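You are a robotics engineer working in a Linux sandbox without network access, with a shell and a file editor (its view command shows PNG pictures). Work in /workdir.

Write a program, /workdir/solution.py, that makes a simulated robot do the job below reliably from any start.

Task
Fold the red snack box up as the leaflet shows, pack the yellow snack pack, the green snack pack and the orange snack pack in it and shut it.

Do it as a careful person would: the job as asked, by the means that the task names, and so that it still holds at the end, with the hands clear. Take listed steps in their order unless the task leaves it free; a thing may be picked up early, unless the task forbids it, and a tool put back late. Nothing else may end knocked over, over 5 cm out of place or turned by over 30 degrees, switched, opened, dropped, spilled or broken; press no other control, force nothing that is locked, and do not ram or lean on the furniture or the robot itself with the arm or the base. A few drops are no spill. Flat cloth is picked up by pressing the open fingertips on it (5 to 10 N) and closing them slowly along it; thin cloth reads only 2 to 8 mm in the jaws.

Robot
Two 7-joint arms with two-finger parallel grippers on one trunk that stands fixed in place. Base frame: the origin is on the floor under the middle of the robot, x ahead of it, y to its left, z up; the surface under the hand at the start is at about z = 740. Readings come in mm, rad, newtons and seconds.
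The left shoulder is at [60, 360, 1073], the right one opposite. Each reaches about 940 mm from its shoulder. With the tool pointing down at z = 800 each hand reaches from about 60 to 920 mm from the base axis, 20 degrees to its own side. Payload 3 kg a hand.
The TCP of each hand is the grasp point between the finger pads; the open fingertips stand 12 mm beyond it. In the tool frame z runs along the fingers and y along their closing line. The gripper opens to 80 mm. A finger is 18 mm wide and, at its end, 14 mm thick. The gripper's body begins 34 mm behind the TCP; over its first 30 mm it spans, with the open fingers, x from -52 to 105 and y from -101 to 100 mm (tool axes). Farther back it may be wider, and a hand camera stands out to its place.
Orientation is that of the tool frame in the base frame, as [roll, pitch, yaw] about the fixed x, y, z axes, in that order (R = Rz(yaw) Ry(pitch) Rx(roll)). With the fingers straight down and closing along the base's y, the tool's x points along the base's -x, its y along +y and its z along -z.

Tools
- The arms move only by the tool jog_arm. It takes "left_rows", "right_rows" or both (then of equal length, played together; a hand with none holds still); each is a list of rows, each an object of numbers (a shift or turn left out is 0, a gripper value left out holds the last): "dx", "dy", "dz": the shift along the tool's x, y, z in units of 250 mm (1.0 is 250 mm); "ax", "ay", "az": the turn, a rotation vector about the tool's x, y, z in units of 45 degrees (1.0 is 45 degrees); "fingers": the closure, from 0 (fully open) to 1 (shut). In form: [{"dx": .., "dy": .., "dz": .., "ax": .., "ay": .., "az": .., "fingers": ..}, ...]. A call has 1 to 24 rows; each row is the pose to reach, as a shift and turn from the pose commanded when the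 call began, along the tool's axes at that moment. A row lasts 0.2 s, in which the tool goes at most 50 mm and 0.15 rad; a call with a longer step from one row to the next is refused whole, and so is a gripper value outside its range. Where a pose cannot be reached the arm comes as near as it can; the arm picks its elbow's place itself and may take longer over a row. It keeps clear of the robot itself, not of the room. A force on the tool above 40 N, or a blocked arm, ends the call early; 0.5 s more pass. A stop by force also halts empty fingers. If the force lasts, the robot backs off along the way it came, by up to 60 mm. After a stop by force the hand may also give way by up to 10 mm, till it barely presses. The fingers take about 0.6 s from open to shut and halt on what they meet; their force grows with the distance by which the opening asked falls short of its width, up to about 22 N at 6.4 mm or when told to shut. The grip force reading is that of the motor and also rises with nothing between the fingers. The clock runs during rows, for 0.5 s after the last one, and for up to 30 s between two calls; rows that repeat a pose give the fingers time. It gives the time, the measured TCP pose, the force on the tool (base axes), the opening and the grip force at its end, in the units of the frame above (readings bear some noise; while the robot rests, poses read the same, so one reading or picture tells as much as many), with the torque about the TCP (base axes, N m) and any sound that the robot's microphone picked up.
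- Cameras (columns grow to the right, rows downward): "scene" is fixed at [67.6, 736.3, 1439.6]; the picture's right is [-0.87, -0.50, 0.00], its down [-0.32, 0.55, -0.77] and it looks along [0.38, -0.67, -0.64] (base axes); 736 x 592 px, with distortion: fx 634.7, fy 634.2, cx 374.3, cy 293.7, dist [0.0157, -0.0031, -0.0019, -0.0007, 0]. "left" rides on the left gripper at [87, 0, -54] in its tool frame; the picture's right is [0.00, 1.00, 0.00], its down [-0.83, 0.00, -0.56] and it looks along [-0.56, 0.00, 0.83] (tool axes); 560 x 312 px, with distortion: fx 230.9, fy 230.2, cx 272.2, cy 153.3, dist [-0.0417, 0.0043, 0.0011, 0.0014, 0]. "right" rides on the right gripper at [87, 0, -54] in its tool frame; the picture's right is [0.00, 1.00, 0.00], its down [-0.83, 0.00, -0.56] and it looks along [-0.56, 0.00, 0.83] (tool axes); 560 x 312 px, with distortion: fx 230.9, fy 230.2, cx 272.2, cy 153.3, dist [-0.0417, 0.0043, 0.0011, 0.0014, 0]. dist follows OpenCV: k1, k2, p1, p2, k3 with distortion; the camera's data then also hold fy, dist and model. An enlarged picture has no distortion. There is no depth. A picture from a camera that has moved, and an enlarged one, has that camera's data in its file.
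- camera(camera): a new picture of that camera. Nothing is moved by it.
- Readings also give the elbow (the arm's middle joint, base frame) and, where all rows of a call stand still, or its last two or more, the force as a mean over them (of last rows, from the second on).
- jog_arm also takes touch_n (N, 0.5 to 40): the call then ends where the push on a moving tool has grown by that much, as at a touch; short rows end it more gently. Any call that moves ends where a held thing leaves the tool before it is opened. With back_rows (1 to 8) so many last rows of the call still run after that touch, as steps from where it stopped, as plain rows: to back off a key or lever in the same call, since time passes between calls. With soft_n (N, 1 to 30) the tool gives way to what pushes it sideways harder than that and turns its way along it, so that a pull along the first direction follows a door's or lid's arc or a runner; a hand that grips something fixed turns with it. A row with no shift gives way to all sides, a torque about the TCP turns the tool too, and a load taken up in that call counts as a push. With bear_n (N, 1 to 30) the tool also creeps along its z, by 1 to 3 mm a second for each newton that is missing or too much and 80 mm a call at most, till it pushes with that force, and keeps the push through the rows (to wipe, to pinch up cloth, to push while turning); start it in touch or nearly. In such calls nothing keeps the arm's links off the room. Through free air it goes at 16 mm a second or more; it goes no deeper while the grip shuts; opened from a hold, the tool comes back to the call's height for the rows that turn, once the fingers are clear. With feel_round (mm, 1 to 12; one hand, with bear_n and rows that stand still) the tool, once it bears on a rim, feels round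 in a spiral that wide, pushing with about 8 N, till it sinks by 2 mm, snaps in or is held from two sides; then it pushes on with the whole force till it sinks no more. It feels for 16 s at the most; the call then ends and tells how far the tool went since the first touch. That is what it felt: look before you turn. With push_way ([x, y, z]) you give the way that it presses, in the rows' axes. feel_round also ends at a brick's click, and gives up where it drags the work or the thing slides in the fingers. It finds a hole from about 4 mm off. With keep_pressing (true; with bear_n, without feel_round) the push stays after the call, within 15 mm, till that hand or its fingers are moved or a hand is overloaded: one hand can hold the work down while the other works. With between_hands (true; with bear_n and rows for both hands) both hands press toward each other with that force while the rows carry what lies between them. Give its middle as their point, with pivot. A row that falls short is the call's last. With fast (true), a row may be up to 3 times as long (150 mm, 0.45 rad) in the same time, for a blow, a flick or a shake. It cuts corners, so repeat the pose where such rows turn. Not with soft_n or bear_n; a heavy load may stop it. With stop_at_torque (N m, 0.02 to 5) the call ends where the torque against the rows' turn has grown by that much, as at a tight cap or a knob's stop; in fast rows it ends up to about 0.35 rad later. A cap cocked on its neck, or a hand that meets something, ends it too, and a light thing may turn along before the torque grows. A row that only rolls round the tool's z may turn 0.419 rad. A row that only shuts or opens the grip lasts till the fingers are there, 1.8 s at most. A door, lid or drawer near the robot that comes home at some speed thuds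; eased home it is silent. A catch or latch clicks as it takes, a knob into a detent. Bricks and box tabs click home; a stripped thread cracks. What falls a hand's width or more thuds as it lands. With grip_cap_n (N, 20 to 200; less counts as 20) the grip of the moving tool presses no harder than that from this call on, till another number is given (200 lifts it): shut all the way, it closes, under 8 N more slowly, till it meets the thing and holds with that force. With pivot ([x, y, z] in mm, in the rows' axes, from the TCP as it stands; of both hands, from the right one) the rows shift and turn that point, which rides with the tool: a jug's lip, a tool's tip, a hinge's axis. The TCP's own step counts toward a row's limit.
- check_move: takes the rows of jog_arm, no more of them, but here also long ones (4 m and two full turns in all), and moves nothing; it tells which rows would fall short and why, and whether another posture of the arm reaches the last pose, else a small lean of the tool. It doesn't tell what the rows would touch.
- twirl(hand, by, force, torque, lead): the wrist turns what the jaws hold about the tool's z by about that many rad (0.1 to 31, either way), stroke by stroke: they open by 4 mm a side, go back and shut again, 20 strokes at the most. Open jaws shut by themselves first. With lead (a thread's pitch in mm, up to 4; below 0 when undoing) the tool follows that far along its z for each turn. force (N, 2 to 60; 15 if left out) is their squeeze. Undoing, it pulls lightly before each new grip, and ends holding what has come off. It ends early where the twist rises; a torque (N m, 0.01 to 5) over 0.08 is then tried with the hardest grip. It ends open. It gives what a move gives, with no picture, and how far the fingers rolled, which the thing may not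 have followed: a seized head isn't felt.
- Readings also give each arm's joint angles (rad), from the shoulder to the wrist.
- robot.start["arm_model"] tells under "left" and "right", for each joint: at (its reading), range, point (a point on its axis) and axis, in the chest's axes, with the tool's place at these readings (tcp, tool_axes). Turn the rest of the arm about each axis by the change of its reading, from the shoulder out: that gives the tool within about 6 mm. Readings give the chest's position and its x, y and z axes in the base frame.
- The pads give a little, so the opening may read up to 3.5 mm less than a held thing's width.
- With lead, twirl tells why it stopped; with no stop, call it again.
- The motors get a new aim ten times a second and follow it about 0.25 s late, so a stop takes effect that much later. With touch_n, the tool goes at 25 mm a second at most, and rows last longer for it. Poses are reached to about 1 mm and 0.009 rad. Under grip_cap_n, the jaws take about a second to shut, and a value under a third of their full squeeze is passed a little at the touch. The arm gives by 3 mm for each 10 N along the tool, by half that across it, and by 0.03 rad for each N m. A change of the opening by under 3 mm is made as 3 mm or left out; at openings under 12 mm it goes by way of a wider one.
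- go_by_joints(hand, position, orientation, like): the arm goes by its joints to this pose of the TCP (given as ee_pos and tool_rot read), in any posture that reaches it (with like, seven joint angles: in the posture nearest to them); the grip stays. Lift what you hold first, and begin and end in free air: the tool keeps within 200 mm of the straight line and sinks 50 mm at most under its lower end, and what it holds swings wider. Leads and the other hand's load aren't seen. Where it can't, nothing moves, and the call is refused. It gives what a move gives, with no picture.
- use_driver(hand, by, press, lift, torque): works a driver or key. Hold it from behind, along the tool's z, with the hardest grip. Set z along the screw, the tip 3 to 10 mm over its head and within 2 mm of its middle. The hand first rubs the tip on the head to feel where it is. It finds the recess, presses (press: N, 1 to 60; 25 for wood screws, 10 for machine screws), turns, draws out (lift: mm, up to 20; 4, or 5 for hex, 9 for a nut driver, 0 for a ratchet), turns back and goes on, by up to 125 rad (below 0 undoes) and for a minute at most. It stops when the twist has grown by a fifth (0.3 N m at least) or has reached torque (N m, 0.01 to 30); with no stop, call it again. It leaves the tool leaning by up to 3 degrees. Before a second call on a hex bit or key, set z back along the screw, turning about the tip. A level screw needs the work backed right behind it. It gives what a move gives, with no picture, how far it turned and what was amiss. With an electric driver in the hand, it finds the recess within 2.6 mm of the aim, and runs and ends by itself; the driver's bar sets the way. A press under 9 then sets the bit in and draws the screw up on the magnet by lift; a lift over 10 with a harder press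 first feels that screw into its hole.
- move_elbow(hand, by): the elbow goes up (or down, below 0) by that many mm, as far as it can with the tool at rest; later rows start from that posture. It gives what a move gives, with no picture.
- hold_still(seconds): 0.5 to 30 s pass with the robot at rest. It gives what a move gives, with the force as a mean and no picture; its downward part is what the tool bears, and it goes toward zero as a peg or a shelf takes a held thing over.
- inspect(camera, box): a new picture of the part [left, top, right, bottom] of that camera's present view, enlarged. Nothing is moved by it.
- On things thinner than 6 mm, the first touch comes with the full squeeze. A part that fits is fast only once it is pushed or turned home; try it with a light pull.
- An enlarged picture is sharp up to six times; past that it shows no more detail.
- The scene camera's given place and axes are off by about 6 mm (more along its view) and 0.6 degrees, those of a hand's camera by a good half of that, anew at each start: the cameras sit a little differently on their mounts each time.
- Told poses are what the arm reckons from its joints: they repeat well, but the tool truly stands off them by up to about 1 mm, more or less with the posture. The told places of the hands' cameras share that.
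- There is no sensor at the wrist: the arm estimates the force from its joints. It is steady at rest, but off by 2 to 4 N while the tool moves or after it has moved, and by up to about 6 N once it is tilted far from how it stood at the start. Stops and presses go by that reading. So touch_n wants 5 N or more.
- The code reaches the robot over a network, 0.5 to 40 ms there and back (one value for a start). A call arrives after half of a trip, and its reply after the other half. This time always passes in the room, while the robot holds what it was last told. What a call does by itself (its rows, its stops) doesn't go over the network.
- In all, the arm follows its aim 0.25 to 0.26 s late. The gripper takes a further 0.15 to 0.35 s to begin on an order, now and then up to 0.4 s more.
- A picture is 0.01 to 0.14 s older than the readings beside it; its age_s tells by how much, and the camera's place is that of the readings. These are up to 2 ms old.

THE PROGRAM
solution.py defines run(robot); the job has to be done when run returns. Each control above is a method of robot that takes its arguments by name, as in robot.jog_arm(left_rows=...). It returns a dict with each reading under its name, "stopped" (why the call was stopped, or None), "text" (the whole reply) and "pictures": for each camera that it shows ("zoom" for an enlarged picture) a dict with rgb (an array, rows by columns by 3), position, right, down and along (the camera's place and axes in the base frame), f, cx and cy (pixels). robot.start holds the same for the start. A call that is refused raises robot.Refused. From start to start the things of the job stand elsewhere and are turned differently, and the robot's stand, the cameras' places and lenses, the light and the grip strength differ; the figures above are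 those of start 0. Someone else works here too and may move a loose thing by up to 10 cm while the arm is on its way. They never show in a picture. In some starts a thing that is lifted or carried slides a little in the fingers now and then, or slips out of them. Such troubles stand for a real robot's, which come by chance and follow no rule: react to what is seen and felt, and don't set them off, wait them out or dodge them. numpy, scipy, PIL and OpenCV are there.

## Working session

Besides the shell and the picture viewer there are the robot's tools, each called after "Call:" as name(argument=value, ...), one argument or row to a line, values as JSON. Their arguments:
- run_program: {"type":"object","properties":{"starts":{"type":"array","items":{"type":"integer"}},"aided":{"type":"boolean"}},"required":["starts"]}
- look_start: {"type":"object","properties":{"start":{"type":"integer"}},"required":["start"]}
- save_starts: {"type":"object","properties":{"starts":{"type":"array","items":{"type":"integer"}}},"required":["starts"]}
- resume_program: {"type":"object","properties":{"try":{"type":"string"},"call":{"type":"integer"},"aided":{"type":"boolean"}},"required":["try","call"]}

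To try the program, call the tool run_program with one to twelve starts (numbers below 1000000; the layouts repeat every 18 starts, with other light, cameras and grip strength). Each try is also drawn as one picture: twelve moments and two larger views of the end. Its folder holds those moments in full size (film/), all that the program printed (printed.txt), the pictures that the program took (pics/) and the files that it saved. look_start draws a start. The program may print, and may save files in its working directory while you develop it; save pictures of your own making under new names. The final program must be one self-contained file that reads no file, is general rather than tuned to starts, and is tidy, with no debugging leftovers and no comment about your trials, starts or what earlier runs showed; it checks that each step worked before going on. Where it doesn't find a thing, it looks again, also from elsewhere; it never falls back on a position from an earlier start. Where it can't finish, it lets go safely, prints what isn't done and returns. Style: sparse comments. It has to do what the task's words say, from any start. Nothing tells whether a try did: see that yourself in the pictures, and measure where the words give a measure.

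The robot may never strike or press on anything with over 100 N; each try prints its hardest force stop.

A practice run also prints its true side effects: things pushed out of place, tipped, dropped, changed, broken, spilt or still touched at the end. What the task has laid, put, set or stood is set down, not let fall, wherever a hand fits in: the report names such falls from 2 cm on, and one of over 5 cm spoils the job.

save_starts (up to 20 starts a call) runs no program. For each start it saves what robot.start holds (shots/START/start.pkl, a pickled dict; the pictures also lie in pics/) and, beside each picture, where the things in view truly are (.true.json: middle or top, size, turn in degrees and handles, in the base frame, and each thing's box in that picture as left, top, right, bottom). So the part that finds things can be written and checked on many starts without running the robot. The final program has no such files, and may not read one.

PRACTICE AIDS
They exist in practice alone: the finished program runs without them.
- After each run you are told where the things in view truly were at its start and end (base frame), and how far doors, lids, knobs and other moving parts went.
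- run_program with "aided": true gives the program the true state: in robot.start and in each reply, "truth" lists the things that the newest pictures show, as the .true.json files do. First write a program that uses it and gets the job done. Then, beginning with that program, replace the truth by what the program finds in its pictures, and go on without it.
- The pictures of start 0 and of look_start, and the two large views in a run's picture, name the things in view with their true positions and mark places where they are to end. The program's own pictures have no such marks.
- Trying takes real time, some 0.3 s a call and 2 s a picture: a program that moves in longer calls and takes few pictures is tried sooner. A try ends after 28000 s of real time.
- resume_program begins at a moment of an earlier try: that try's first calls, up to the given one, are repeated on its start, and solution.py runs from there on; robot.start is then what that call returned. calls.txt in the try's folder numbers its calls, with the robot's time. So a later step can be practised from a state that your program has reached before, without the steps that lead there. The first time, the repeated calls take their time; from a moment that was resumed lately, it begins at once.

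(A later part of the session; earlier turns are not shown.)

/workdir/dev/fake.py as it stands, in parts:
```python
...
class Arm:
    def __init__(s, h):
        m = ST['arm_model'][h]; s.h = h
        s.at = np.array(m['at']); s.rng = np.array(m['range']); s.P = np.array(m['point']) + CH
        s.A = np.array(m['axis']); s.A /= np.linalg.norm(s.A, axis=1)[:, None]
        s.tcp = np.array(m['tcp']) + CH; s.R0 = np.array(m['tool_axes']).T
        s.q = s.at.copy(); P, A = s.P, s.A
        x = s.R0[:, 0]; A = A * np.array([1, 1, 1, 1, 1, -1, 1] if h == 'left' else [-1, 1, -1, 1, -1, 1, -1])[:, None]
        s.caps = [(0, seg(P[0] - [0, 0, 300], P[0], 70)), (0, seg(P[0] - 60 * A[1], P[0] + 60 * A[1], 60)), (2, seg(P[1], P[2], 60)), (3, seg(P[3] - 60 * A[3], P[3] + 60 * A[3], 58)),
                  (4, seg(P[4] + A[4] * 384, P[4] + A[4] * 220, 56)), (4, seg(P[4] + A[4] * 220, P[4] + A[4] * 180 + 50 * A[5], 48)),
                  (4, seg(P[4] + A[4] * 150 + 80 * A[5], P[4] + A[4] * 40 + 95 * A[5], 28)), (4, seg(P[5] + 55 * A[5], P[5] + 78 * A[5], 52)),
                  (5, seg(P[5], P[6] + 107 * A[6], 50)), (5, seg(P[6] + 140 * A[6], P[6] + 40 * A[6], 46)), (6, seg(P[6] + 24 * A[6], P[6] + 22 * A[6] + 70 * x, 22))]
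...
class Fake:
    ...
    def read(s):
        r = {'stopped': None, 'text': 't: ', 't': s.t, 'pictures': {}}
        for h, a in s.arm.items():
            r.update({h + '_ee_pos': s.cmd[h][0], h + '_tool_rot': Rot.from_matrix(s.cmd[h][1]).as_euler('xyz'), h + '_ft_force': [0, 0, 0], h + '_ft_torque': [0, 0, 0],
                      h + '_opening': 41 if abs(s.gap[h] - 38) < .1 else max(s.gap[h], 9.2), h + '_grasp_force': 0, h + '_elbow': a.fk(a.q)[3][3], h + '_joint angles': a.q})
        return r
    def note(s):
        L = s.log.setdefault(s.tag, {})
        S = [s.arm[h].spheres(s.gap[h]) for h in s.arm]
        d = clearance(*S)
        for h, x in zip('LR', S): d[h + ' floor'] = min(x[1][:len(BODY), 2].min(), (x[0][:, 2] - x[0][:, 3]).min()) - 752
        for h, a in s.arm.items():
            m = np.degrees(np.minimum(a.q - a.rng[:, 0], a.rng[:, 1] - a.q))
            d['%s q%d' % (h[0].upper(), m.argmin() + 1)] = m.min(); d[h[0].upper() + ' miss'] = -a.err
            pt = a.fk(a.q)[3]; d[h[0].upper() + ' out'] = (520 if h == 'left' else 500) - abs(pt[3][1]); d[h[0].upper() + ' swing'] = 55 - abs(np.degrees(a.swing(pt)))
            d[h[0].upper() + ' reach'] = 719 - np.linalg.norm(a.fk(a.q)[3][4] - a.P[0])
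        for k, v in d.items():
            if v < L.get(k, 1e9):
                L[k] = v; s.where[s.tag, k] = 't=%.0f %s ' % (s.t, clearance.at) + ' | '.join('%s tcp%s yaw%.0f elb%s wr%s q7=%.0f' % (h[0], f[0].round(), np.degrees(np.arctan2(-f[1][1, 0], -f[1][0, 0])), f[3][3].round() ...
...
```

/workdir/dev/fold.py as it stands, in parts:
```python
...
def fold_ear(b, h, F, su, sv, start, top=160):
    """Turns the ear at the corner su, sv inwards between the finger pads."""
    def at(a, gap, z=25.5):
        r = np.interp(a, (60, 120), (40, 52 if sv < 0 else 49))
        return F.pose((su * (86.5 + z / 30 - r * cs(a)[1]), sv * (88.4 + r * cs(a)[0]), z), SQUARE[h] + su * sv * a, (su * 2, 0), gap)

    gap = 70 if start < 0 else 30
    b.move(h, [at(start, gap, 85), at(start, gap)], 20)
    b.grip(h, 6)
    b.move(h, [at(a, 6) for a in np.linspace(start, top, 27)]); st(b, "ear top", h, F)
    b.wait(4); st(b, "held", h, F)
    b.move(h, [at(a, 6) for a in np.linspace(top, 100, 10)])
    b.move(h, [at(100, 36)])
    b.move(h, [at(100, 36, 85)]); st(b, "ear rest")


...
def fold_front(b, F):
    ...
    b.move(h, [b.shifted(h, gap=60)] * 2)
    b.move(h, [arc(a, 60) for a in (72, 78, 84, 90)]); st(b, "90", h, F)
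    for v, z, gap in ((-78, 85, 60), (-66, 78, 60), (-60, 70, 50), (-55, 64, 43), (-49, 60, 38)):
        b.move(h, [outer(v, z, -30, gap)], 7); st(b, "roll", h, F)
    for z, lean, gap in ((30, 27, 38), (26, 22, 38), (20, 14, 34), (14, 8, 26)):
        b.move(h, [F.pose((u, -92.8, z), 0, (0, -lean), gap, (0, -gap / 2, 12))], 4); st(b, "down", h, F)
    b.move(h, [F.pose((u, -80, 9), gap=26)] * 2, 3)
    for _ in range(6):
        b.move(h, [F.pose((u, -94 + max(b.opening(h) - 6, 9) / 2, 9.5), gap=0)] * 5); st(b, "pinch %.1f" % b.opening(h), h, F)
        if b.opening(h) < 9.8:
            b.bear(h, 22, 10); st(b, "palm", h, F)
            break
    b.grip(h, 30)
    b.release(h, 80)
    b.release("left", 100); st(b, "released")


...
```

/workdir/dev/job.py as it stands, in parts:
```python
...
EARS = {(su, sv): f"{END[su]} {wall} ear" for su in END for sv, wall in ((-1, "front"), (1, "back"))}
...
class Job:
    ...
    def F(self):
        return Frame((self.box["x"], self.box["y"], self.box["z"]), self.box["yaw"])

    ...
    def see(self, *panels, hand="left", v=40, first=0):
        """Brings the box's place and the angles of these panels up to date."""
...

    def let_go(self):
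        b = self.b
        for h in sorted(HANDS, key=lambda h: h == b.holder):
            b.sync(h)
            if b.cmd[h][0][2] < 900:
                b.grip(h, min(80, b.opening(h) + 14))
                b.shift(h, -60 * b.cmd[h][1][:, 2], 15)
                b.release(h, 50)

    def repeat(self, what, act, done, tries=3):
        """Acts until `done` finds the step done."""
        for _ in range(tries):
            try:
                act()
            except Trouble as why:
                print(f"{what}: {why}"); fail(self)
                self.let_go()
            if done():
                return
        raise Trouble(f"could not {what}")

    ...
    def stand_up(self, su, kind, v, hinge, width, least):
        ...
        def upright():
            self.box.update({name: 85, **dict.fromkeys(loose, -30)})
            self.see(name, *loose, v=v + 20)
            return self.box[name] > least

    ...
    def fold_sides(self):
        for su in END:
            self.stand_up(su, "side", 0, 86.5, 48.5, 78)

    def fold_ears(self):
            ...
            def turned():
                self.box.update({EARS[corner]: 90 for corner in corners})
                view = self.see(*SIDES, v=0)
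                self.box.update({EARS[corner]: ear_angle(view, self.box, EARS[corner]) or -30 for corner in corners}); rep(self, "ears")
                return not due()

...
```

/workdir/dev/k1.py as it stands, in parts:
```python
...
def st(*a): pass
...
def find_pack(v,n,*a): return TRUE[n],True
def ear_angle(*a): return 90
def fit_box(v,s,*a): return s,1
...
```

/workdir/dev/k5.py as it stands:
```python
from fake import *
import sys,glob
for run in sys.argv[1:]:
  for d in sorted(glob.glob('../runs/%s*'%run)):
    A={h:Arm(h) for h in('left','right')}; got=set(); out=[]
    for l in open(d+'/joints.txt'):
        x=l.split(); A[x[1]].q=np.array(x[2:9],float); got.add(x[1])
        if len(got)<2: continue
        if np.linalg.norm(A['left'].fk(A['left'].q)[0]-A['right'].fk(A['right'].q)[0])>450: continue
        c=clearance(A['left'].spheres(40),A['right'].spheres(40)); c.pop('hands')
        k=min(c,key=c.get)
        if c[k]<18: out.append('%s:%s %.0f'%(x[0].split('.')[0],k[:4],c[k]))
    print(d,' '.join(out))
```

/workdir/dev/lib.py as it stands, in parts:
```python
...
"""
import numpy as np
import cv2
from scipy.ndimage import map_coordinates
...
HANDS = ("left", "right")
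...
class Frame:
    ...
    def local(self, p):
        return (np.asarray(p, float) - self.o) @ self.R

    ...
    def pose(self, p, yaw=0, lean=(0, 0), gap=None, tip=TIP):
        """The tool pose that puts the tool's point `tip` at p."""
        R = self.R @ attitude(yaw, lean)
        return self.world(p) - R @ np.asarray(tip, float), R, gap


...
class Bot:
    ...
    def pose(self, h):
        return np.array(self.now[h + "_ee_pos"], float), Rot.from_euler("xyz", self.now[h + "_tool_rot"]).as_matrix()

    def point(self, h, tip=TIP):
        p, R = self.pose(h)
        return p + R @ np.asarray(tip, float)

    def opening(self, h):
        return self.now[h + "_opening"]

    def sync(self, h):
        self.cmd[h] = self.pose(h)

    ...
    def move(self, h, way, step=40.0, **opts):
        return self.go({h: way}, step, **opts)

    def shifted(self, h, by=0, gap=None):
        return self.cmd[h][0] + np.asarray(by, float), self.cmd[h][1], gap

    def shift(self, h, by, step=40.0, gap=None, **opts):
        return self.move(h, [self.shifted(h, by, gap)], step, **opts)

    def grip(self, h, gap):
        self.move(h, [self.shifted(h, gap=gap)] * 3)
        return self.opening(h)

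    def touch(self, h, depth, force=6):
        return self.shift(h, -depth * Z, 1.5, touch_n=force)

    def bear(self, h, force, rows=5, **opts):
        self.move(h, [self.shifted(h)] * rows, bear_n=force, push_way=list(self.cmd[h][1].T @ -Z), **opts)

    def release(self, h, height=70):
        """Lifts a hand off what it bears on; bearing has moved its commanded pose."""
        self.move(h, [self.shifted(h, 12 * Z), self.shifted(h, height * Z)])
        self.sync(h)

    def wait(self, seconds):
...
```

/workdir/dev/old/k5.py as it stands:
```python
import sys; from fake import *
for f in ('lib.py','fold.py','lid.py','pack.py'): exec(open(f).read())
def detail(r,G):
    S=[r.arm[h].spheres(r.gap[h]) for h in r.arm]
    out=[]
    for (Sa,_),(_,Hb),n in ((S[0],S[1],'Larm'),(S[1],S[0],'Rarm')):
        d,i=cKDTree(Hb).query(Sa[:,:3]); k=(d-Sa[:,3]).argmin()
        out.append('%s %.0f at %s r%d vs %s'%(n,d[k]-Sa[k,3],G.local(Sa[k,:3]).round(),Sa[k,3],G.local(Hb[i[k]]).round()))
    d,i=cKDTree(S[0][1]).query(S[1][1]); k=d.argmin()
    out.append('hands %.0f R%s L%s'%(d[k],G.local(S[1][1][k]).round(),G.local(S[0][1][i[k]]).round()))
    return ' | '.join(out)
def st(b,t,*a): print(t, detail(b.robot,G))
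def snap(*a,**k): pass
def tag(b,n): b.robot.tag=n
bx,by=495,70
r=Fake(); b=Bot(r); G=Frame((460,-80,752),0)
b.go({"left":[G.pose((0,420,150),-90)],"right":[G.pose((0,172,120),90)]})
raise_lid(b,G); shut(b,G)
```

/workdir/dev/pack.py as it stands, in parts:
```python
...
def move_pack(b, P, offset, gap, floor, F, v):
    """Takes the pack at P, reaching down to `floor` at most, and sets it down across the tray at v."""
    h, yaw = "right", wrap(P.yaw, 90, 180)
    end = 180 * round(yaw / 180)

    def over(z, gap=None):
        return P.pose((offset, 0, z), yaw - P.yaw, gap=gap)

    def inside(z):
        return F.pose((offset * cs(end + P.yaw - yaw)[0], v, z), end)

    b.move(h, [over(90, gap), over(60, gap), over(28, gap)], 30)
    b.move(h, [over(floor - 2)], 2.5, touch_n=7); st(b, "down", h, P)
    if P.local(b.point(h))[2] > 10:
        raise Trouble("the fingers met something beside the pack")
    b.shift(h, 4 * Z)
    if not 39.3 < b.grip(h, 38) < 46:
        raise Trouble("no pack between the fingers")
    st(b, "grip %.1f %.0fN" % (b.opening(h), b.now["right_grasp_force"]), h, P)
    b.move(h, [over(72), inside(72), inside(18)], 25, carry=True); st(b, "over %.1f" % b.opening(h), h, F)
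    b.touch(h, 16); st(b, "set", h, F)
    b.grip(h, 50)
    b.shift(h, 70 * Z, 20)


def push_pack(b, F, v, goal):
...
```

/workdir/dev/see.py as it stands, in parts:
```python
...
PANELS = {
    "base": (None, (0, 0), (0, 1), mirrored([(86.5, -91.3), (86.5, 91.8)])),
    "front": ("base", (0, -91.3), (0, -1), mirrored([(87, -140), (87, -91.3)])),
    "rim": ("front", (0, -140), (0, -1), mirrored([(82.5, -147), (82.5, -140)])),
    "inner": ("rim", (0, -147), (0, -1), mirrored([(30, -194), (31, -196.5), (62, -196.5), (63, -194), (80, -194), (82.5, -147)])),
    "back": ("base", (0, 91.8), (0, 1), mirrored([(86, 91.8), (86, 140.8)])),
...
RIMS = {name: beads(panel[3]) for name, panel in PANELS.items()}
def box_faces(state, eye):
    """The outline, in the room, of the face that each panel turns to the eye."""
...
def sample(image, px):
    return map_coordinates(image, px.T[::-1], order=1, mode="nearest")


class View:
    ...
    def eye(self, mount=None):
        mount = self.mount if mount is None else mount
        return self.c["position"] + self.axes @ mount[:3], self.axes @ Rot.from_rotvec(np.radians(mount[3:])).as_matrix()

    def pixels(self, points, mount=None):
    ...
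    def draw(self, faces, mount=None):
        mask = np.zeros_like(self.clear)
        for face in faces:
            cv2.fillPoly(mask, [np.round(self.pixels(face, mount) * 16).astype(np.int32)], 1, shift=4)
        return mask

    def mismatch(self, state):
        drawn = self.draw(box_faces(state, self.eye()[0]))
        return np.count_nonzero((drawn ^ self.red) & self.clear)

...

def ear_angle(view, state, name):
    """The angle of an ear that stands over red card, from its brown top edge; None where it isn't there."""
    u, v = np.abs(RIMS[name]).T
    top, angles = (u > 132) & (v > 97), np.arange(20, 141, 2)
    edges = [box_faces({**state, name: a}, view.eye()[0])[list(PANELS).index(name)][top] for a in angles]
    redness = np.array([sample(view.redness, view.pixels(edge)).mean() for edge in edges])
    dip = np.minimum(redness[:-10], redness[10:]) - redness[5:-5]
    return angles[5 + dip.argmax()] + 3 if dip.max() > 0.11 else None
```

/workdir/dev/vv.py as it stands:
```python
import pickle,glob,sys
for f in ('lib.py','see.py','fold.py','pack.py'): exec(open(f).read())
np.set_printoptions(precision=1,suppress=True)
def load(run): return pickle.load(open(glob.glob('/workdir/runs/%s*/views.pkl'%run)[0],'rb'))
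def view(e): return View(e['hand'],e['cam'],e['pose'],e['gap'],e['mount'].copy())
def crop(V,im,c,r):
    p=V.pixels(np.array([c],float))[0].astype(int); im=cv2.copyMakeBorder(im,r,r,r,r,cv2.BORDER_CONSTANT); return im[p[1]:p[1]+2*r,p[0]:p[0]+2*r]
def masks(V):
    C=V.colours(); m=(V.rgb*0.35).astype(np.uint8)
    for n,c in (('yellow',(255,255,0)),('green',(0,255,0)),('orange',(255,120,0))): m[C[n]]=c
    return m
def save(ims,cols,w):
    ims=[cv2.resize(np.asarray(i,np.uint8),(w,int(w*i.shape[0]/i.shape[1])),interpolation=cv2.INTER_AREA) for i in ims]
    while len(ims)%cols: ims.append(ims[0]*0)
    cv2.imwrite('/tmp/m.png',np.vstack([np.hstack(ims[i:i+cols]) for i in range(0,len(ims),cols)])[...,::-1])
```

```bash
cd /workdir/dev && python3 - <<'E'
s=open('see.py').read()
a=s.index("def ear_angle")
s=s[:a]+'''def ear_angle(view, state, name):
    """An ear that sticks out shows in the outline; one that stands over red card, by its brown top edge."""
    angle = min((90, -30, -45, -15), key=lambda a: view.mismatch({**state, name: a}))
    if angle < 0:
        return angle
    u, v = np.abs(RIMS[name]).T
    top, angles = (u > 132) & (v > 97), np.arange(0, 141, 2)
    edges = [box_faces({**state, name: a}, view.eye()[0])[list(PANELS).index(name)][top] for a in angles]
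    redness = np.array([sample(view.redness, view.pixels(edge)).mean() for edge in edges])
    dip = np.minimum(redness[:-10], redness[10:]) - redness[5:-5]
    return angles[5 + dip.argmax()] + 3 if dip.max() > 0.06 else angle
'''
open('see.py','w').write(s)

s=open('lib.py').read()
s=s.replace('''        self.move(h, [self.shifted(h, 12 * Z), self.shifted(h, height * Z)])
        self.sync(h)
''','''        if h == self.holder:
            self.holder = None
        self.move(h, [self.shifted(h, 12 * Z), self.shifted(h, height * Z)])
        self.sync(h)
''')
s=s.replace('''    def touch(self, h, depth, force=6):''','''    def ease_grip(self, h, force):
        """Lessens the squeeze of shut fingers."""
        full = max(self.now[h + "_grasp_force"], force)
        self.grip(h, self.opening(h) - 6.4 * force / full)

    def touch(self, h, depth, force=6):''')
s=s.replace("import numpy as np\n","from contextlib import suppress\n\nimport numpy as np\n",1)
open('lib.py','w').write(s)

s=open('fold.py').read()
s=s.replace('''            b.bear(h, 22, 10); st(b, "palm", h, F)
            break
    b.grip(h, 30)
''','''            b.ease_grip(h, 15); st(b, "eased %.0f" % b.now["right_grasp_force"])
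            for force in (19, 29):
                b.bear(h, force, 10); st(b, "palm", h, F)
                if "click" in b.now["text"]:
                    break
            b.shift(h, force / 3 * Z)
            break
    b.grip(h, 60)
''').replace('''st(b, "pinch %.1f" % b.opening(h), h, F)''','''st(b, "pinch %.1f %.0fN" % (b.opening(h), b.now["right_grasp_force"]), h, F)''').replace("gap = 70 if start < 0 else 30","gap = 70 if start < 30 else 30")
open('fold.py','w').write(s)

s=open('pack.py').read()
s=s.replace('''    b.move(h, [over(72), inside(72), inside(18)], 25, carry=True); st(b, "over %.1f" % b.opening(h), h, F)
    b.touch(h, 16); st(b, "set", h, F)
    b.grip(h, 50)
''','''    try:
        b.move(h, [over(72), inside(72), inside(18)], 25, carry=True); st(b, "over %.1f" % b.opening(h), h, F)
    finally:
        b.touch(h, F.local(b.point(h))[2] - 2); st(b, "set", h, F)
    b.grip(h, 50)
''')
open('pack.py','w').write(s)

s=open('job.py').read()
a=s.index("    def let_go"); b=s.index("    def repeat")
s=s[:a]+'''    def let_go(self):
        """Frees the hands; one that holds the card down does so till the other is clear."""
        b = self.b
        if b.holder:
            with suppress(Trouble):
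                b.bear(b.holder, 15, keep_pressing=True)
        for h in sorted(HANDS, key=lambda h: h == b.holder):
            if b.pose(h)[0][2] < 900:
                if h != b.holder:
                    with suppress(Trouble):
                        b.grip(h, min(80, b.opening(h) + 45))
                        b.shift(h, -45 * b.cmd[h][1][:, 2], 15)
                with suppress(Trouble):
                    b.release(h)

'''+s[b:]
s=s.replace('ear_angle(view, self.box, EARS[corner]) or -30','ear_angle(view, self.box, EARS[corner])')
s=s.replace('self.stand_up(su, "side", 0, 86.5, 48.5, 78)','self.stand_up(su, "side", -30, 86.5, 48.5, 78)').replace("self.see(name, *loose, v=v + 20)","self.see(name, *loose, v=max(v, 0) + 20)")
open('job.py','w').write(s)
E
sed -i 's/(0, seg(P\[0\] - 60 \* A\[1\], P\[0\] + 60 \* A\[1\], 60))/(0, seg(P[0] - 60 * A[1], P[0] + 60 * A[1], 80))/' fake.py
python3 v7.py 053_start0 053_start5 053_start17 | cut -c1-130;  python3 k1.py $(seq 0 17) | sort -n
```

```text
053_start0 13 [(np.int64(119), -34), (-15, 0), (90, -31), (-15, 0)]
053_start0 14 [(np.int64(119), -34), (-30, -30), (90, -31), (90, -34)]
053_start0 15 [(np.int64(89), 90), (np.int64(89), 89), (np.int64(89), 89), (-30, -34)]
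053_start0 16 [(np.int64(89), 90), (np.int64(101), 102), (np.int64(89), 89), (-30, -32)]
053_start0 17 [(np.int64(89), 90), (np.int64(103), 103), (np.int64(89), 89), (-30, -30)]
053_start5 12 [(np.int64(119), -32), (-15, 0), (90, -30), (-15, 0)]
053_start5 13 [(np.int64(119), -32), (-30, -30), (90, -30), (-30, -34)]
053_start5 14 [(np.int64(91), 91), (np.int64(89), 89), (-30, -31), (-30, -33)]
053_start5 15 [(np.int64(91), 91), (np.int64(101), 102), (-30, -31), (-30, -31)]
053_start5 16 [(np.int64(91), 91), (np.int64(103), 103), (-30, -31), (-30, -29)]
053_start17 13 [(np.int64(119), -33), (-15, 0), (90, -31), (-15, 0)]
053_start17 14 [(np.int64(119), -33), (-30, -30), (90, -31), (90, -34)]
053_start17 15 [(np.int64(85), 85), (90, 85), (-30, -31), (-30, -33)]
053_start17 16 [(np.int64(85), 85), (np.int64(101), 101), (-30, -30), (-30, -33)]
053_start17 17 [(np.int64(83), 85), (np.int64(101), 101), (np.int64(89), 89), (np.int64(89), 89)]

0 t=758 goal [375. 100. 752.] 0.0 [find-blank: L floor -49, R floor -49] [draw-clear: L floor -49, R floor -49] [draw-clear/drag_blank: L floor -49, R floor -49] [fold-sides/fold_lengthwise-1: L floor -49, R floor -49] [fold-sides: L floor -49, R floor -49] [fold-sides/fold_lengthwise1: L floor -49, R floor -49] [fold-ears/fold_earsr: L floor -49, R floor -49, R q7 0] [fold-ears: L floor -49, R floor -49] [fold-ears/fold_earsl: L floor -49, R floor -49] [lock-wall/fold_front: L floor -49, R floor -49] [lock-wall: L floor -49, R floor -49] [lock-wall/seat_front: L floor -49, R floor -49] [pack-snacks: L floor -49, R floor -49] [pack-snacks/push_pack: L floor -49, R floor -49] [fold-flap/draw_tray: L floor -49, R floor -49] [fold-flap: L floor -49, R floor -49] [fold-flap/fold_lengthwise-1: L floor -49, R floor -49] [fold-flap/fold_lengthwise1: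 L floor -49, R floor -49] [fold-flap/crease_flap: L floor -49, R floor -49] [shut-lid/raise_lid: L floor -49, R floor -49] [shut-lid/close_lid: L floor -49, R floor -49] [shut-lid: L floor -49, R floor -49]
1 t=761 goal [366. 150. 752.] 0.0 [find-blank: L floor -49, R floor -49] [draw-clear: L floor -49, R floor -49] [draw-clear/drag_blank: L floor -49, R floor -49] [fold-sides/fold_lengthwise-1: L floor -49, R floor -49] [fold-sides: L floor -49, R floor -49] [fold-sides/fold_lengthwise1: L floor -49, R floor -49] [fold-ears/fold_earsr: L floor -49, R floor -49, R q7 0] [fold-ears: L floor -49, R floor -49] [fold-ears/fold_earsl: L floor -49, R floor -49] [lock-wall/fold_front: L floor -49, R floor -49] [lock-wall: L floor -49, R floor -49] [lock-wall/seat_front: L floor -49, R floor -49] [pack-snacks: L floor -49, R floor -49] [pack-snacks/push_pack: L floor -49, R floor -49] [fold-flap/draw_tray: L floor -49, R floor -49] [fold-flap: L floor -49, R floor -49] [fold-flap/fold_lengthwise-1: L floor -49, R floor -49] [fold-flap/fold_lengthwise1: L floor -49, R floor -49] [fold-flap/crease_flap: L floor -49, R floor -49] [shut-lid/raise_lid: L floor -49, R floor -49] [shut-lid/close_lid: L floor -49, R floor -49] [shut-lid: L floor -49, R floor -49]
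2 t=786 goal [375. 230. 752.] 0.0 [find-blank: L floor -49, R floor -49] [draw-clear: L floor -49, R floor -49] [draw-clear/drag_blank: L floor -49, R floor -49] [fold-sides/fold_lengthwise-1: arms -7, L floor -49, R floor -49] [fold-sides: arms -6, L floor -49, R floor -49, L out -0] [fold-sides/fold_lengthwise1: L floor -49, R floor -49] [fold-ears/fold_earsr: arms -28, L floor -49, R floor -49, R q7 0] [fold-ears: L floor -49, R floor -49] [fold-ears/fold_earsl: L floor -49, R floor -49] [lock-wall/fold_front: L floor -49, R floor -49, L q7 3] [lock-wall: L floor -49, R floor -49, L q7 3] [lock-wall/seat_front: L floor -49, R floor -49] [pack-snacks: L floor -49, R floor -49] [pack-snacks/draw_tray: L floor -49, R floor -49] [pack-snacks/push_pack: L floor -49, R floor -49] [fold-flap/draw_tray: L floor -49, R floor -49] [fold-flap: L floor -49, R floor -49] [fold-flap/fold_lengthwise-1: L floor -49, R floor -49] [fold-flap/fold_lengthwise1: L floor -49, R floor -49] [fold-flap/crease_flap: L floor -49, R floor -49] [shut-lid/raise_lid: L floor -49, R floor -49] [shut-lid/close_lid: L floor -49, R floor -49] [shut-lid: L floor -49, R floor -49]
4 t=737 goal [425.  63. 752.] 0.0 [find-blank: L floor -49, R floor -49] [draw-clear: L floor -49, R floor -49] [draw-clear/drag_blank: L floor -49, R floor -49] [fold-sides/fold_lengthwise-1: L floor -49, R floor -49] [fold-sides: L floor -49, R floor -49] [fold-sides/fold_lengthwise1: L floor -49, R floor -49] [fold-ears/fold_earsr: L floor -49, R floor -49, R q7 0] [fold-ears: L floor -49, R floor -49] [fold-ears/fold_earsl: L floor -49, R floor -49] [lock-wall/fold_front: L floor -49, R floor -49] [lock-wall: L floor -49, R floor -49] [lock-wall/seat_front: L floor -49, R floor -49] [pack-snacks: L floor -49, R floor -49, R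 q4 2] [pack-snacks/push_pack: L floor -49, R floor -49] [fold-flap/draw_tray: L floor -49, R floor -49] [fold-flap: L floor -49, R floor -49] [fold-flap/fold_lengthwise-1: L floor -49, R floor -49] [fold-flap/fold_lengthwise1: L floor -49, R floor -49] [fold-flap/crease_flap: L floor -49, R floor -49] [shut-lid/raise_lid: L floor -49, R floor -49] [shut-lid/close_lid: L floor -49, R floor -49] [shut-lid: L floor -49, R floor -49]
5 t=740 goal [566. 162. 752.] 0.0 [find-blank: L floor -49, R floor -49, R reach 7] [draw-clear: L floor -49, R floor -49] [draw-clear/drag_blank: L floor -49, R floor -49] [fold-sides/fold_lengthwise-1: L floor -49, R floor -49] [fold-sides: L floor -49, R floor -49] [fold-sides/fold_lengthwise1: L floor -49, R floor -49] [fold-ears/fold_earsr: L floor -49, R floor -49, R q7 1] [fold-ears: L floor -49, R floor -49] [fold-ears/fold_earsl: L floor -49, R floor -49] [lock-wall/fold_front: L floor -49, R floor -49] [lock-wall: L floor -49, R floor -49] [lock-wall/seat_front: L floor -49, R floor -49] [pack-snacks: L floor -49, R floor -49] [pack-snacks/push_pack: L floor -49, R floor -49, R reach -0] [fold-flap/draw_tray: L floor -49, R floor -49] [fold-flap: L floor -49, R floor -49] [fold-flap/fold_lengthwise-1: Larm-Rhand 17, L floor -49, R floor -49] [fold-flap/fold_lengthwise1: arms -2, L floor -49, R floor -49] [fold-flap/crease_flap: L floor -49, R floor -49] [shut-lid/raise_lid: L floor -49, R floor -49] [shut-lid/close_lid: L floor -49, R floor -49] [shut-lid: L floor -49, R floor -49]
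6 t=737 goal [468.  97. 752.] 0.0 [find-blank: L floor -49, R floor -49] [draw-clear: L floor -49, R floor -49] [draw-clear/drag_blank: L floor -49, R floor -49] [fold-sides/fold_lengthwise-1: L floor -49, R floor -49] [fold-sides: L floor -49, R floor -49] [fold-sides/fold_lengthwise1: L floor -49, R floor -49] [fold-ears/fold_earsr: L floor -49, R floor -49, R q7 0] [fold-ears: L floor -49, R floor -49] [fold-ears/fold_earsl: L floor -49, R floor -49] [lock-wall/fold_front: L floor -49, R floor -49] [lock-wall: L floor -49, R floor -49] [lock-wall/seat_front: L floor -49, R floor -49] [pack-snacks: L floor -49, R floor -49] [pack-snacks/push_pack: L floor -49, R floor -49] [fold-flap/draw_tray: L floor -49, R floor -49] [fold-flap: L floor -49, R floor -49] [fold-flap/fold_lengthwise-1: L floor -49, R floor -49] [fold-flap/fold_lengthwise1: arms 2, L floor -49, R floor -49] [fold-flap/crease_flap: L floor -49, R floor -49] [shut-lid/raise_lid: L floor -49, R floor -49] [shut-lid/close_lid: L floor -49, R floor -49] [shut-lid: L floor -49, R floor -49]
7 t=760 goal [375. 150. 752.] 0.0 [find-blank: L floor -49, R floor -49] [draw-clear: L floor -49, R floor -49] [draw-clear/drag_blank: L floor -49, R floor -49] [fold-sides/fold_lengthwise-1: L floor -49, R floor -49] [fold-sides: L floor -49, R floor -49] [fold-sides/fold_lengthwise1: L floor -49, R floor -49] [fold-ears/fold_earsr: L floor -49, R floor -49, R q7 0] [fold-ears: L floor -49, R floor -49] [fold-ears/fold_earsl: L floor -49, R floor -49] [lock-wall/fold_front: L floor -49, R floor -49] [lock-wall: L floor -49, R floor -49] [lock-wall/seat_front: L floor -49, R floor -49] [pack-snacks: L floor -49, R floor -49] [pack-snacks/push_pack: L floor -49, R floor -49] [fold-flap/draw_tray: L floor -49, R floor -49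] [fold-flap: L floor -49, R floor -49] [fold-flap/fold_lengthwise-1: L floor -49, R floor -49] [fold-flap/fold_lengthwise1: L floor -49, R floor -49] [fold-flap/crease_flap: L floor -49, R floor -49] [shut-lid/raise_lid: L floor -49, R floor -49] [shut-lid/close_lid: L floor -49, R floor -49] [shut-lid: L floor -49, R floor -49]
8 t=783 goal [416. 203. 752.] 0.0 [find-blank: L floor -49, R floor -49] [draw-clear: L floor -49, R floor -49] [draw-clear/drag_blank: L floor -49, R floor -49] [fold-sides/fold_lengthwise-1: L floor -49, R floor -49] [fold-sides: L floor -49, R floor -49] [fold-sides/fold_lengthwise1: L floor -49, R floor -49] [fold-ears/fold_earsr: L floor -49, R floor -49, R q7 0] [fold-ears: L floor -49, R floor -49] [fold-ears/fold_earsl: L floor -49, R floor -49] [lock-wall/fold_front: L floor -49, R floor -49] [lock-wall: L floor -49, R floor -49] [lock-wall/seat_front: L floor -49, R floor -49] [pack-snacks: L floor -49, R floor -49] [pack-snacks/draw_tray: L floor -49, R floor -49] [pack-snacks/push_pack: L floor -49, R floor -49] [fold-flap/draw_tray: L floor -49, R floor -49] [fold-flap: L floor -49, R floor -49] [fold-flap/fold_lengthwise-1: L floor -49, R floor -49] [fold-flap/fold_lengthwise1: L floor -49, R floor -49] [fold-flap/crease_flap: L floor -49, R floor -49] [shut-lid/raise_lid: L floor -49, R floor -49] [shut-lid/close_lid: L floor -49, R floor -49] [shut-lid: L floor -49, R floor -49]
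9 t=759 goal [375. 150. 752.] 0.0 [find-blank: L floor -49, R floor -49] [draw-clear: L floor -49, R floor -49] [draw-clear/drag_blank: L floor -49, R floor -49] [fold-sides/fold_lengthwise-1: L floor -49, R floor -49] [fold-sides: L floor -49, R floor -49] [fold-sides/fold_lengthwise1: L floor -49, R floor -49] [fold-ears/fold_earsr: L floor -49, R floor -49, R q7 0] [fold-ears: L floor -49, R floor -49] [fold-ears/fold_earsl: L floor -49, R floor -49] [lock-wall/fold_front: L floor -49, R floor -49] [lock-wall: L floor -49, R floor -49] [lock-wall/seat_front: L floor -49, R floor -49] [pack-snacks: L floor -49, R floor -49, R q4 3] [pack-snacks/push_pack: L floor -49, R floor -49] [fold-flap/draw_tray: L floor -49, R floor -49] [fold-flap: L floor -49, R floor -49] [fold-flap/fold_lengthwise-1: L floor -49, R floor -49] [fold-flap/fold_lengthwise1: L floor -49, R floor -49] [fold-flap/crease_flap: L floor -49, R floor -49] [shut-lid/raise_lid: L floor -49, R floor -49] [shut-lid/close_lid: L floor -49, R floor -49] [shut-lid: L floor -49, R floor -49]
10 t=760 goal [366. 163. 752.] 0.0 [find-blank: L floor -49, R floor -49] [draw-clear: L floor -49, R floor -49] [draw-clear/drag_blank: L floor -49, R floor -49] [fold-sides/fold_lengthwise-1: L floor -49, R floor -49] [fold-sides: L floor -49, R floor -49] [fold-sides/fold_lengthwise1: L floor -49, R floor -49] [fold-ears/fold_earsr: L floor -49, R floor -49, R q7 0] [fold-ears: L floor -49, R floor -49] [fold-ears/fold_earsl: L floor -49, R floor -49] [lock-wall/fold_front: L floor -49, R floor -49] [lock-wall: L floor -49, R floor -49] [lock-wall/seat_front: L floor -49, R floor -49] [pack-snacks: L floor -49, R floor -49] [pack-snacks/push_pack: L floor -49, R floor -49] [fold-flap/draw_tray: L floor -49, R floor -49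] [fold-flap: L floor -49, R floor -49] [fold-flap/fold_lengthwise-1: L floor -49, R floor -49] [fold-flap/fold_lengthwise1: L floor -49, R floor -49] [fold-flap/crease_flap: L floor -49, R floor -49] [shut-lid/raise_lid: L floor -49, R floor -49] [shut-lid/close_lid: L floor -49, R floor -49] [shut-lid: L floor -49, R floor -49]
11 t=759 goal [375. 150. 752.] 0.0 [find-blank: L floor -49, R floor -49] [draw-clear: L floor -49, R floor -49] [draw-clear/drag_blank: L floor -49, R floor -49] [fold-sides/fold_lengthwise-1: L floor -49, R floor -49] [fold-sides: L floor -49, R floor -49] [fold-sides/fold_lengthwise1: L floor -49, R floor -49] [fold-ears/fold_earsr: L floor -49, R floor -49, R q7 0] [fold-ears: L floor -49, R floor -49] [fold-ears/fold_earsl: L floor -49, R floor -49] [lock-wall/fold_front: L floor -49, R floor -49] [lock-wall: L floor -49, R floor -49] [lock-wall/seat_front: L floor -49, R floor -49] [pack-snacks: L floor -49, R floor -49, R q4 4] [pack-snacks/push_pack: L floor -49, R floor -49] [fold-flap/draw_tray: L floor -49, R floor -49] [fold-flap: L floor -49, R floor -49] [fold-flap/fold_lengthwise-1: L floor -49, R floor -49] [fold-flap/fold_lengthwise1: L floor -49, R floor -49] [fold-flap/crease_flap: L floor -49, R floor -49] [shut-lid/raise_lid: L floor -49, R floor -49] [shut-lid/close_lid: L floor -49, R floor -49] [shut-lid: L floor -49, R floor -49]
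12 t=758 goal [375. 113. 752.] 0.0 [find-blank: L floor -49, R floor -49] [draw-clear: L floor -49, R floor -49] [draw-clear/drag_blank: L floor -49, R floor -49] [fold-sides/fold_lengthwise-1: L floor -49, R floor -49] [fold-sides: L floor -49, R floor -49] [fold-sides/fold_lengthwise1: L floor -49, R floor -49] [fold-ears/fold_earsr: L floor -49, R floor -49, R q7 0] [fold-ears: L floor -49, R floor -49] [fold-ears/fold_earsl: L floor -49, R floor -49] [lock-wall/fold_front: L floor -49, R floor -49] [lock-wall: L floor -49, R floor -49] [lock-wall/seat_front: L floor -49, R floor -49] [pack-snacks: L floor -49, R floor -49, R q4 4] [pack-snacks/push_pack: L floor -49, R floor -49] [fold-flap/draw_tray: L floor -49, R floor -49] [fold-flap: L floor -49, R floor -49] [fold-flap/fold_lengthwise-1: L floor -49, R floor -49] [fold-flap/fold_lengthwise1: L floor -49, R floor -49] [fold-flap/crease_flap: L floor -49, R floor -49] [shut-lid/raise_lid: L floor -49, R floor -49] [shut-lid/close_lid: L floor -49, R floor -49] [shut-lid: L floor -49, R floor -49]
13 t=764 goal [424. 207. 752.] 0.0 [find-blank: L floor -49, R floor -49] [draw-clear: L floor -49, R floor -49] [draw-clear/drag_blank: L floor -49, R floor -49] [fold-sides/fold_lengthwise-1: L floor -49, R floor -49] [fold-sides: L floor -49, R floor -49] [fold-sides/fold_lengthwise1: L floor -49, R floor -49] [fold-ears/fold_earsr: L floor -49, R floor -49, R q7 0] [fold-ears: L floor -49, R floor -49] [fold-ears/fold_earsl: L floor -49, R floor -49] [lock-wall/fold_front: L floor -49, R floor -49] [lock-wall: L floor -49, R floor -49] [lock-wall/seat_front: L floor -49, R floor -49] [pack-snacks: L floor -49, R floor -49] [pack-snacks/draw_tray: L floor -49, R floor -49] [pack-snacks/push_pack: L floor -49, R floor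 -49] [fold-flap/draw_tray: L floor -49, R floor -49] [fold-flap: L floor -49, R floor -49] [fold-flap/fold_lengthwise-1: L floor -49, R floor -49] [fold-flap/fold_lengthwise1: L floor -49, R floor -49] [fold-flap/crease_flap: L floor -49, R floor -49] [shut-lid/raise_lid: L floor -49, R floor -49] [shut-lid/close_lid: L floor -49, R floor -49] [shut-lid: L floor -49, R floor -49]3 t=784 goal [362. 221. 752.] 0.0 [find-blank: L floor -49, R floor -49] [draw-clear: L floor -49, R floor -49, L q4 4] [draw-clear/drag_blank: L floor -49, R floor -49, L q4 4] [fold-sides/fold_lengthwise-1: arms -8, L floor -49, R floor -49] [fold-sides: arms -6, L floor -49, R floor -49, L out -1] [fold-sides/fold_lengthwise1: L floor -49, R floor -49] [fold-ears/fold_earsr: arms -32, L floor -49, R floor -49, R q7 0] [fold-ears: L floor -49, R floor -49] [fold-ears/fold_earsl: L floor -49, R floor -49] [lock-wall/fold_front: L floor -49, R floor -49, L q7 3] [lock-wall: L floor -49, R floor -49, L q7 3] [lock-wall/seat_front: L floor -49, R floor -49] [pack-snacks: L floor -49, R floor -49] [pack-snacks/draw_tray: L floor -49, R floor -49] [pack-snacks/push_pack: L floor -49, R floor -49] [fold-flap/draw_tray: L floor -49, R floor -49] [fold-flap: L floor -49, R floor -49] [fold-flap/fold_lengthwise-1: L floor -49, R floor -49] [fold-flap/fold_lengthwise1: L floor -49, R floor -49] [fold-flap/crease_flap: L floor -49, R floor -49] [shut-lid/raise_lid: L floor -49, R floor -49] [shut-lid/close_lid: L floor -49, R floor -49] [shut-lid: L floor -49, R floor -49]
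14 t=784 goal [375. 209. 752.] 0.0 [find-blank: L floor -49, R floor -49] [draw-clear: L floor -49, R floor -49] [draw-clear/drag_blank: L floor -49, R floor -49] [fold-sides/fold_lengthwise-1: L floor -49, R floor -49] [fold-sides: L floor -49, R floor -49] [fold-sides/fold_lengthwise1: L floor -49, R floor -49] [fold-ears/fold_earsr: arms -14, L floor -49, R floor -49, R q7 0] [fold-ears: L floor -49, R floor -49] [fold-ears/fold_earsl: L floor -49, R floor -49] [lock-wall/fold_front: L floor -49, R floor -49] [lock-wall: L floor -49, R floor -49] [lock-wall/seat_front: L floor -49, R floor -49] [pack-snacks: L floor -49, R floor -49] [pack-snacks/draw_tray: L floor -49, R floor -49] [pack-snacks/push_pack: L floor -49, R floor -49] [fold-flap/draw_tray: L floor -49, R floor -49] [fold-flap: L floor -49, R floor -49] [fold-flap/fold_lengthwise-1: L floor -49, R floor -49] [fold-flap/fold_lengthwise1: L floor -49, R floor -49] [fold-flap/crease_flap: L floor -49, R floor -49] [shut-lid/raise_lid: L floor -49, R floor -49] [shut-lid/close_lid: L floor -49, R floor -49] [shut-lid: L floor -49, R floor -49]
15 t=784 goal [375. 212. 752.] 0.0 [find-blank: L floor -49, R floor -49] [draw-clear: L floor -49, R floor -49] [draw-clear/drag_blank: L floor -49, R floor -49] [fold-sides/fold_lengthwise-1: L floor -49, R floor -49] [fold-sides: L floor -49, R floor -49] [fold-sides/fold_lengthwise1: L floor -49, R floor -49] [fold-ears/fold_earsr: arms -16, L floor -49, R floor -49, R q7 0] [fold-ears: L floor -49, R floor -49] [fold-ears/fold_earsl: L floor -49, R floor -49] [lock-wall/fold_front: L floor -49, R floor -49] [lock-wall: L floor -49, R floor -49] [lock-wall/seat_front: L floor -49, R floor -49] [pack-snacks: L floor -49, R floor -49] [pack-snacks/draw_tray: L floor -49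, R floor -49] [pack-snacks/push_pack: L floor -49, R floor -49] [fold-flap/draw_tray: L floor -49, R floor -49] [fold-flap: L floor -49, R floor -49] [fold-flap/fold_lengthwise-1: L floor -49, R floor -49] [fold-flap/fold_lengthwise1: L floor -49, R floor -49] [fold-flap/crease_flap: L floor -49, R floor -49] [shut-lid/raise_lid: L floor -49, R floor -49] [shut-lid/close_lid: L floor -49, R floor -49] [shut-lid: L floor -49, R floor -49]
16 t=760 goal [375. 157. 752.] 0.0 [find-blank: L floor -49, R floor -49] [draw-clear: L floor -49, R floor -49] [draw-clear/drag_blank: L floor -49, R floor -49] [fold-sides/fold_lengthwise-1: L floor -49, R floor -49] [fold-sides: L floor -49, R floor -49] [fold-sides/fold_lengthwise1: L floor -49, R floor -49] [fold-ears/fold_earsr: L floor -49, R floor -49, R q7 0] [fold-ears: L floor -49, R floor -49] [fold-ears/fold_earsl: L floor -49, R floor -49] [lock-wall/fold_front: L floor -49, R floor -49] [lock-wall: L floor -49, R floor -49] [lock-wall/seat_front: L floor -49, R floor -49] [pack-snacks: L floor -49, R floor -49] [pack-snacks/push_pack: L floor -49, R floor -49] [fold-flap/draw_tray: L floor -49, R floor -49] [fold-flap: L floor -49, R floor -49] [fold-flap/fold_lengthwise-1: L floor -49, R floor -49] [fold-flap/fold_lengthwise1: L floor -49, R floor -49] [fold-flap/crease_flap: L floor -49, R floor -49] [shut-lid/raise_lid: L floor -49, R floor -49] [shut-lid/close_lid: L floor -49, R floor -49] [shut-lid: L floor -49, R floor -49]
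17 t=765 goal [469. 270. 752.] 0.0 [find-blank: L floor -49, R floor -49] [draw-clear: L floor -49, R floor -49] [draw-clear/drag_blank: L floor -49, R floor -49] [fold-sides/fold_lengthwise-1: L floor -49, R floor -49] [fold-sides: L floor -49, R floor -49] [fold-sides/fold_lengthwise1: L floor -49, R floor -49] [fold-ears/fold_earsr: L floor -49, R floor -49, R q7 2] [fold-ears: L floor -49, R floor -49, L q4 1] [fold-ears/fold_earsl: L floor -49, R floor -49, L q4 0, L out -2] [lock-wall/fold_front: L floor -49, R floor -49, L out -2] [lock-wall: L floor -49, R floor -49] [lock-wall/seat_front: L floor -49, R floor -49] [pack-snacks: L floor -49, R floor -49] [pack-snacks/draw_tray: L floor -49, R floor -49] [pack-snacks/push_pack: L floor -49, R floor -49] [fold-flap/draw_tray: L floor -49, R floor -49] [fold-flap: L floor -49, R floor -49] [fold-flap/fold_lengthwise-1: L floor -49, R floor -49] [fold-flap/fold_lengthwise1: arms 2, L floor -49, R floor -49] [fold-flap/crease_flap: L floor -49, R floor -49] [shut-lid/raise_lid: L floor -49, R floor -49] [shut-lid/close_lid: L floor -49, R floor -49] [shut-lid: L floor -49, R floor -49]
```

```bash
cd /workdir/dev && sed -i "s/(x\[0\]\[:, 2\] - x\[0\]\[:, 3\]).min()) - 752/(x[0][25:, 2] - x[0][25:, 3]).min()) - 752/" fake.py && python3 k5.py 052_start3 053_start0 | cut -c1-400; cat > v12.py <<'E'
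from vv import *
e=load('053_start0')[14]; V=view(e); s=e['state']; print({k:round(v) for k,v in s.items()})
for n in ('near front ear','near back ear','far back ear'): print(n,[V.mismatch({**s,n:a}) for a in (90,-30,-45,-15)])
m=np.dstack([V.draw(box_faces(s,V.eye()[0]))*200,V.red*200,V.clear*80]); save([V.rgb,m],2,700)
E
python3 v12.py
```

```text
../runs/052_start3 124:arms -74 226:arms 11 419:Larm 18 420:Larm 13 421:Larm 17 424:arms 3 425:arms 7 428:arms 6 430:arms 7 431:arms 10 432:arms 10 475:Larm 16 476:Larm 13 477:Larm 14 479:Larm 14 480:Larm 14 523:Larm 12 524:Larm 13 525:Larm 13
../runs/053_start0 
{'x': 376, 'y': 118, 'z': 752, 'yaw': -3, 'near side': 91, 'near front ear': 13, 'near back ear': 16, 'far side': 91, 'far front ear': -31, 'far back ear': -35}
near front ear [np.int64(12114), np.int64(12214), np.int64(13572), np.int64(13840)]
near back ear [np.int64(12065), np.int64(12767), np.int64(12477), np.int64(14042)]
far back ear [np.int64(13672), np.int64(13790), np.int64(13992), np.int64(15643)]
```

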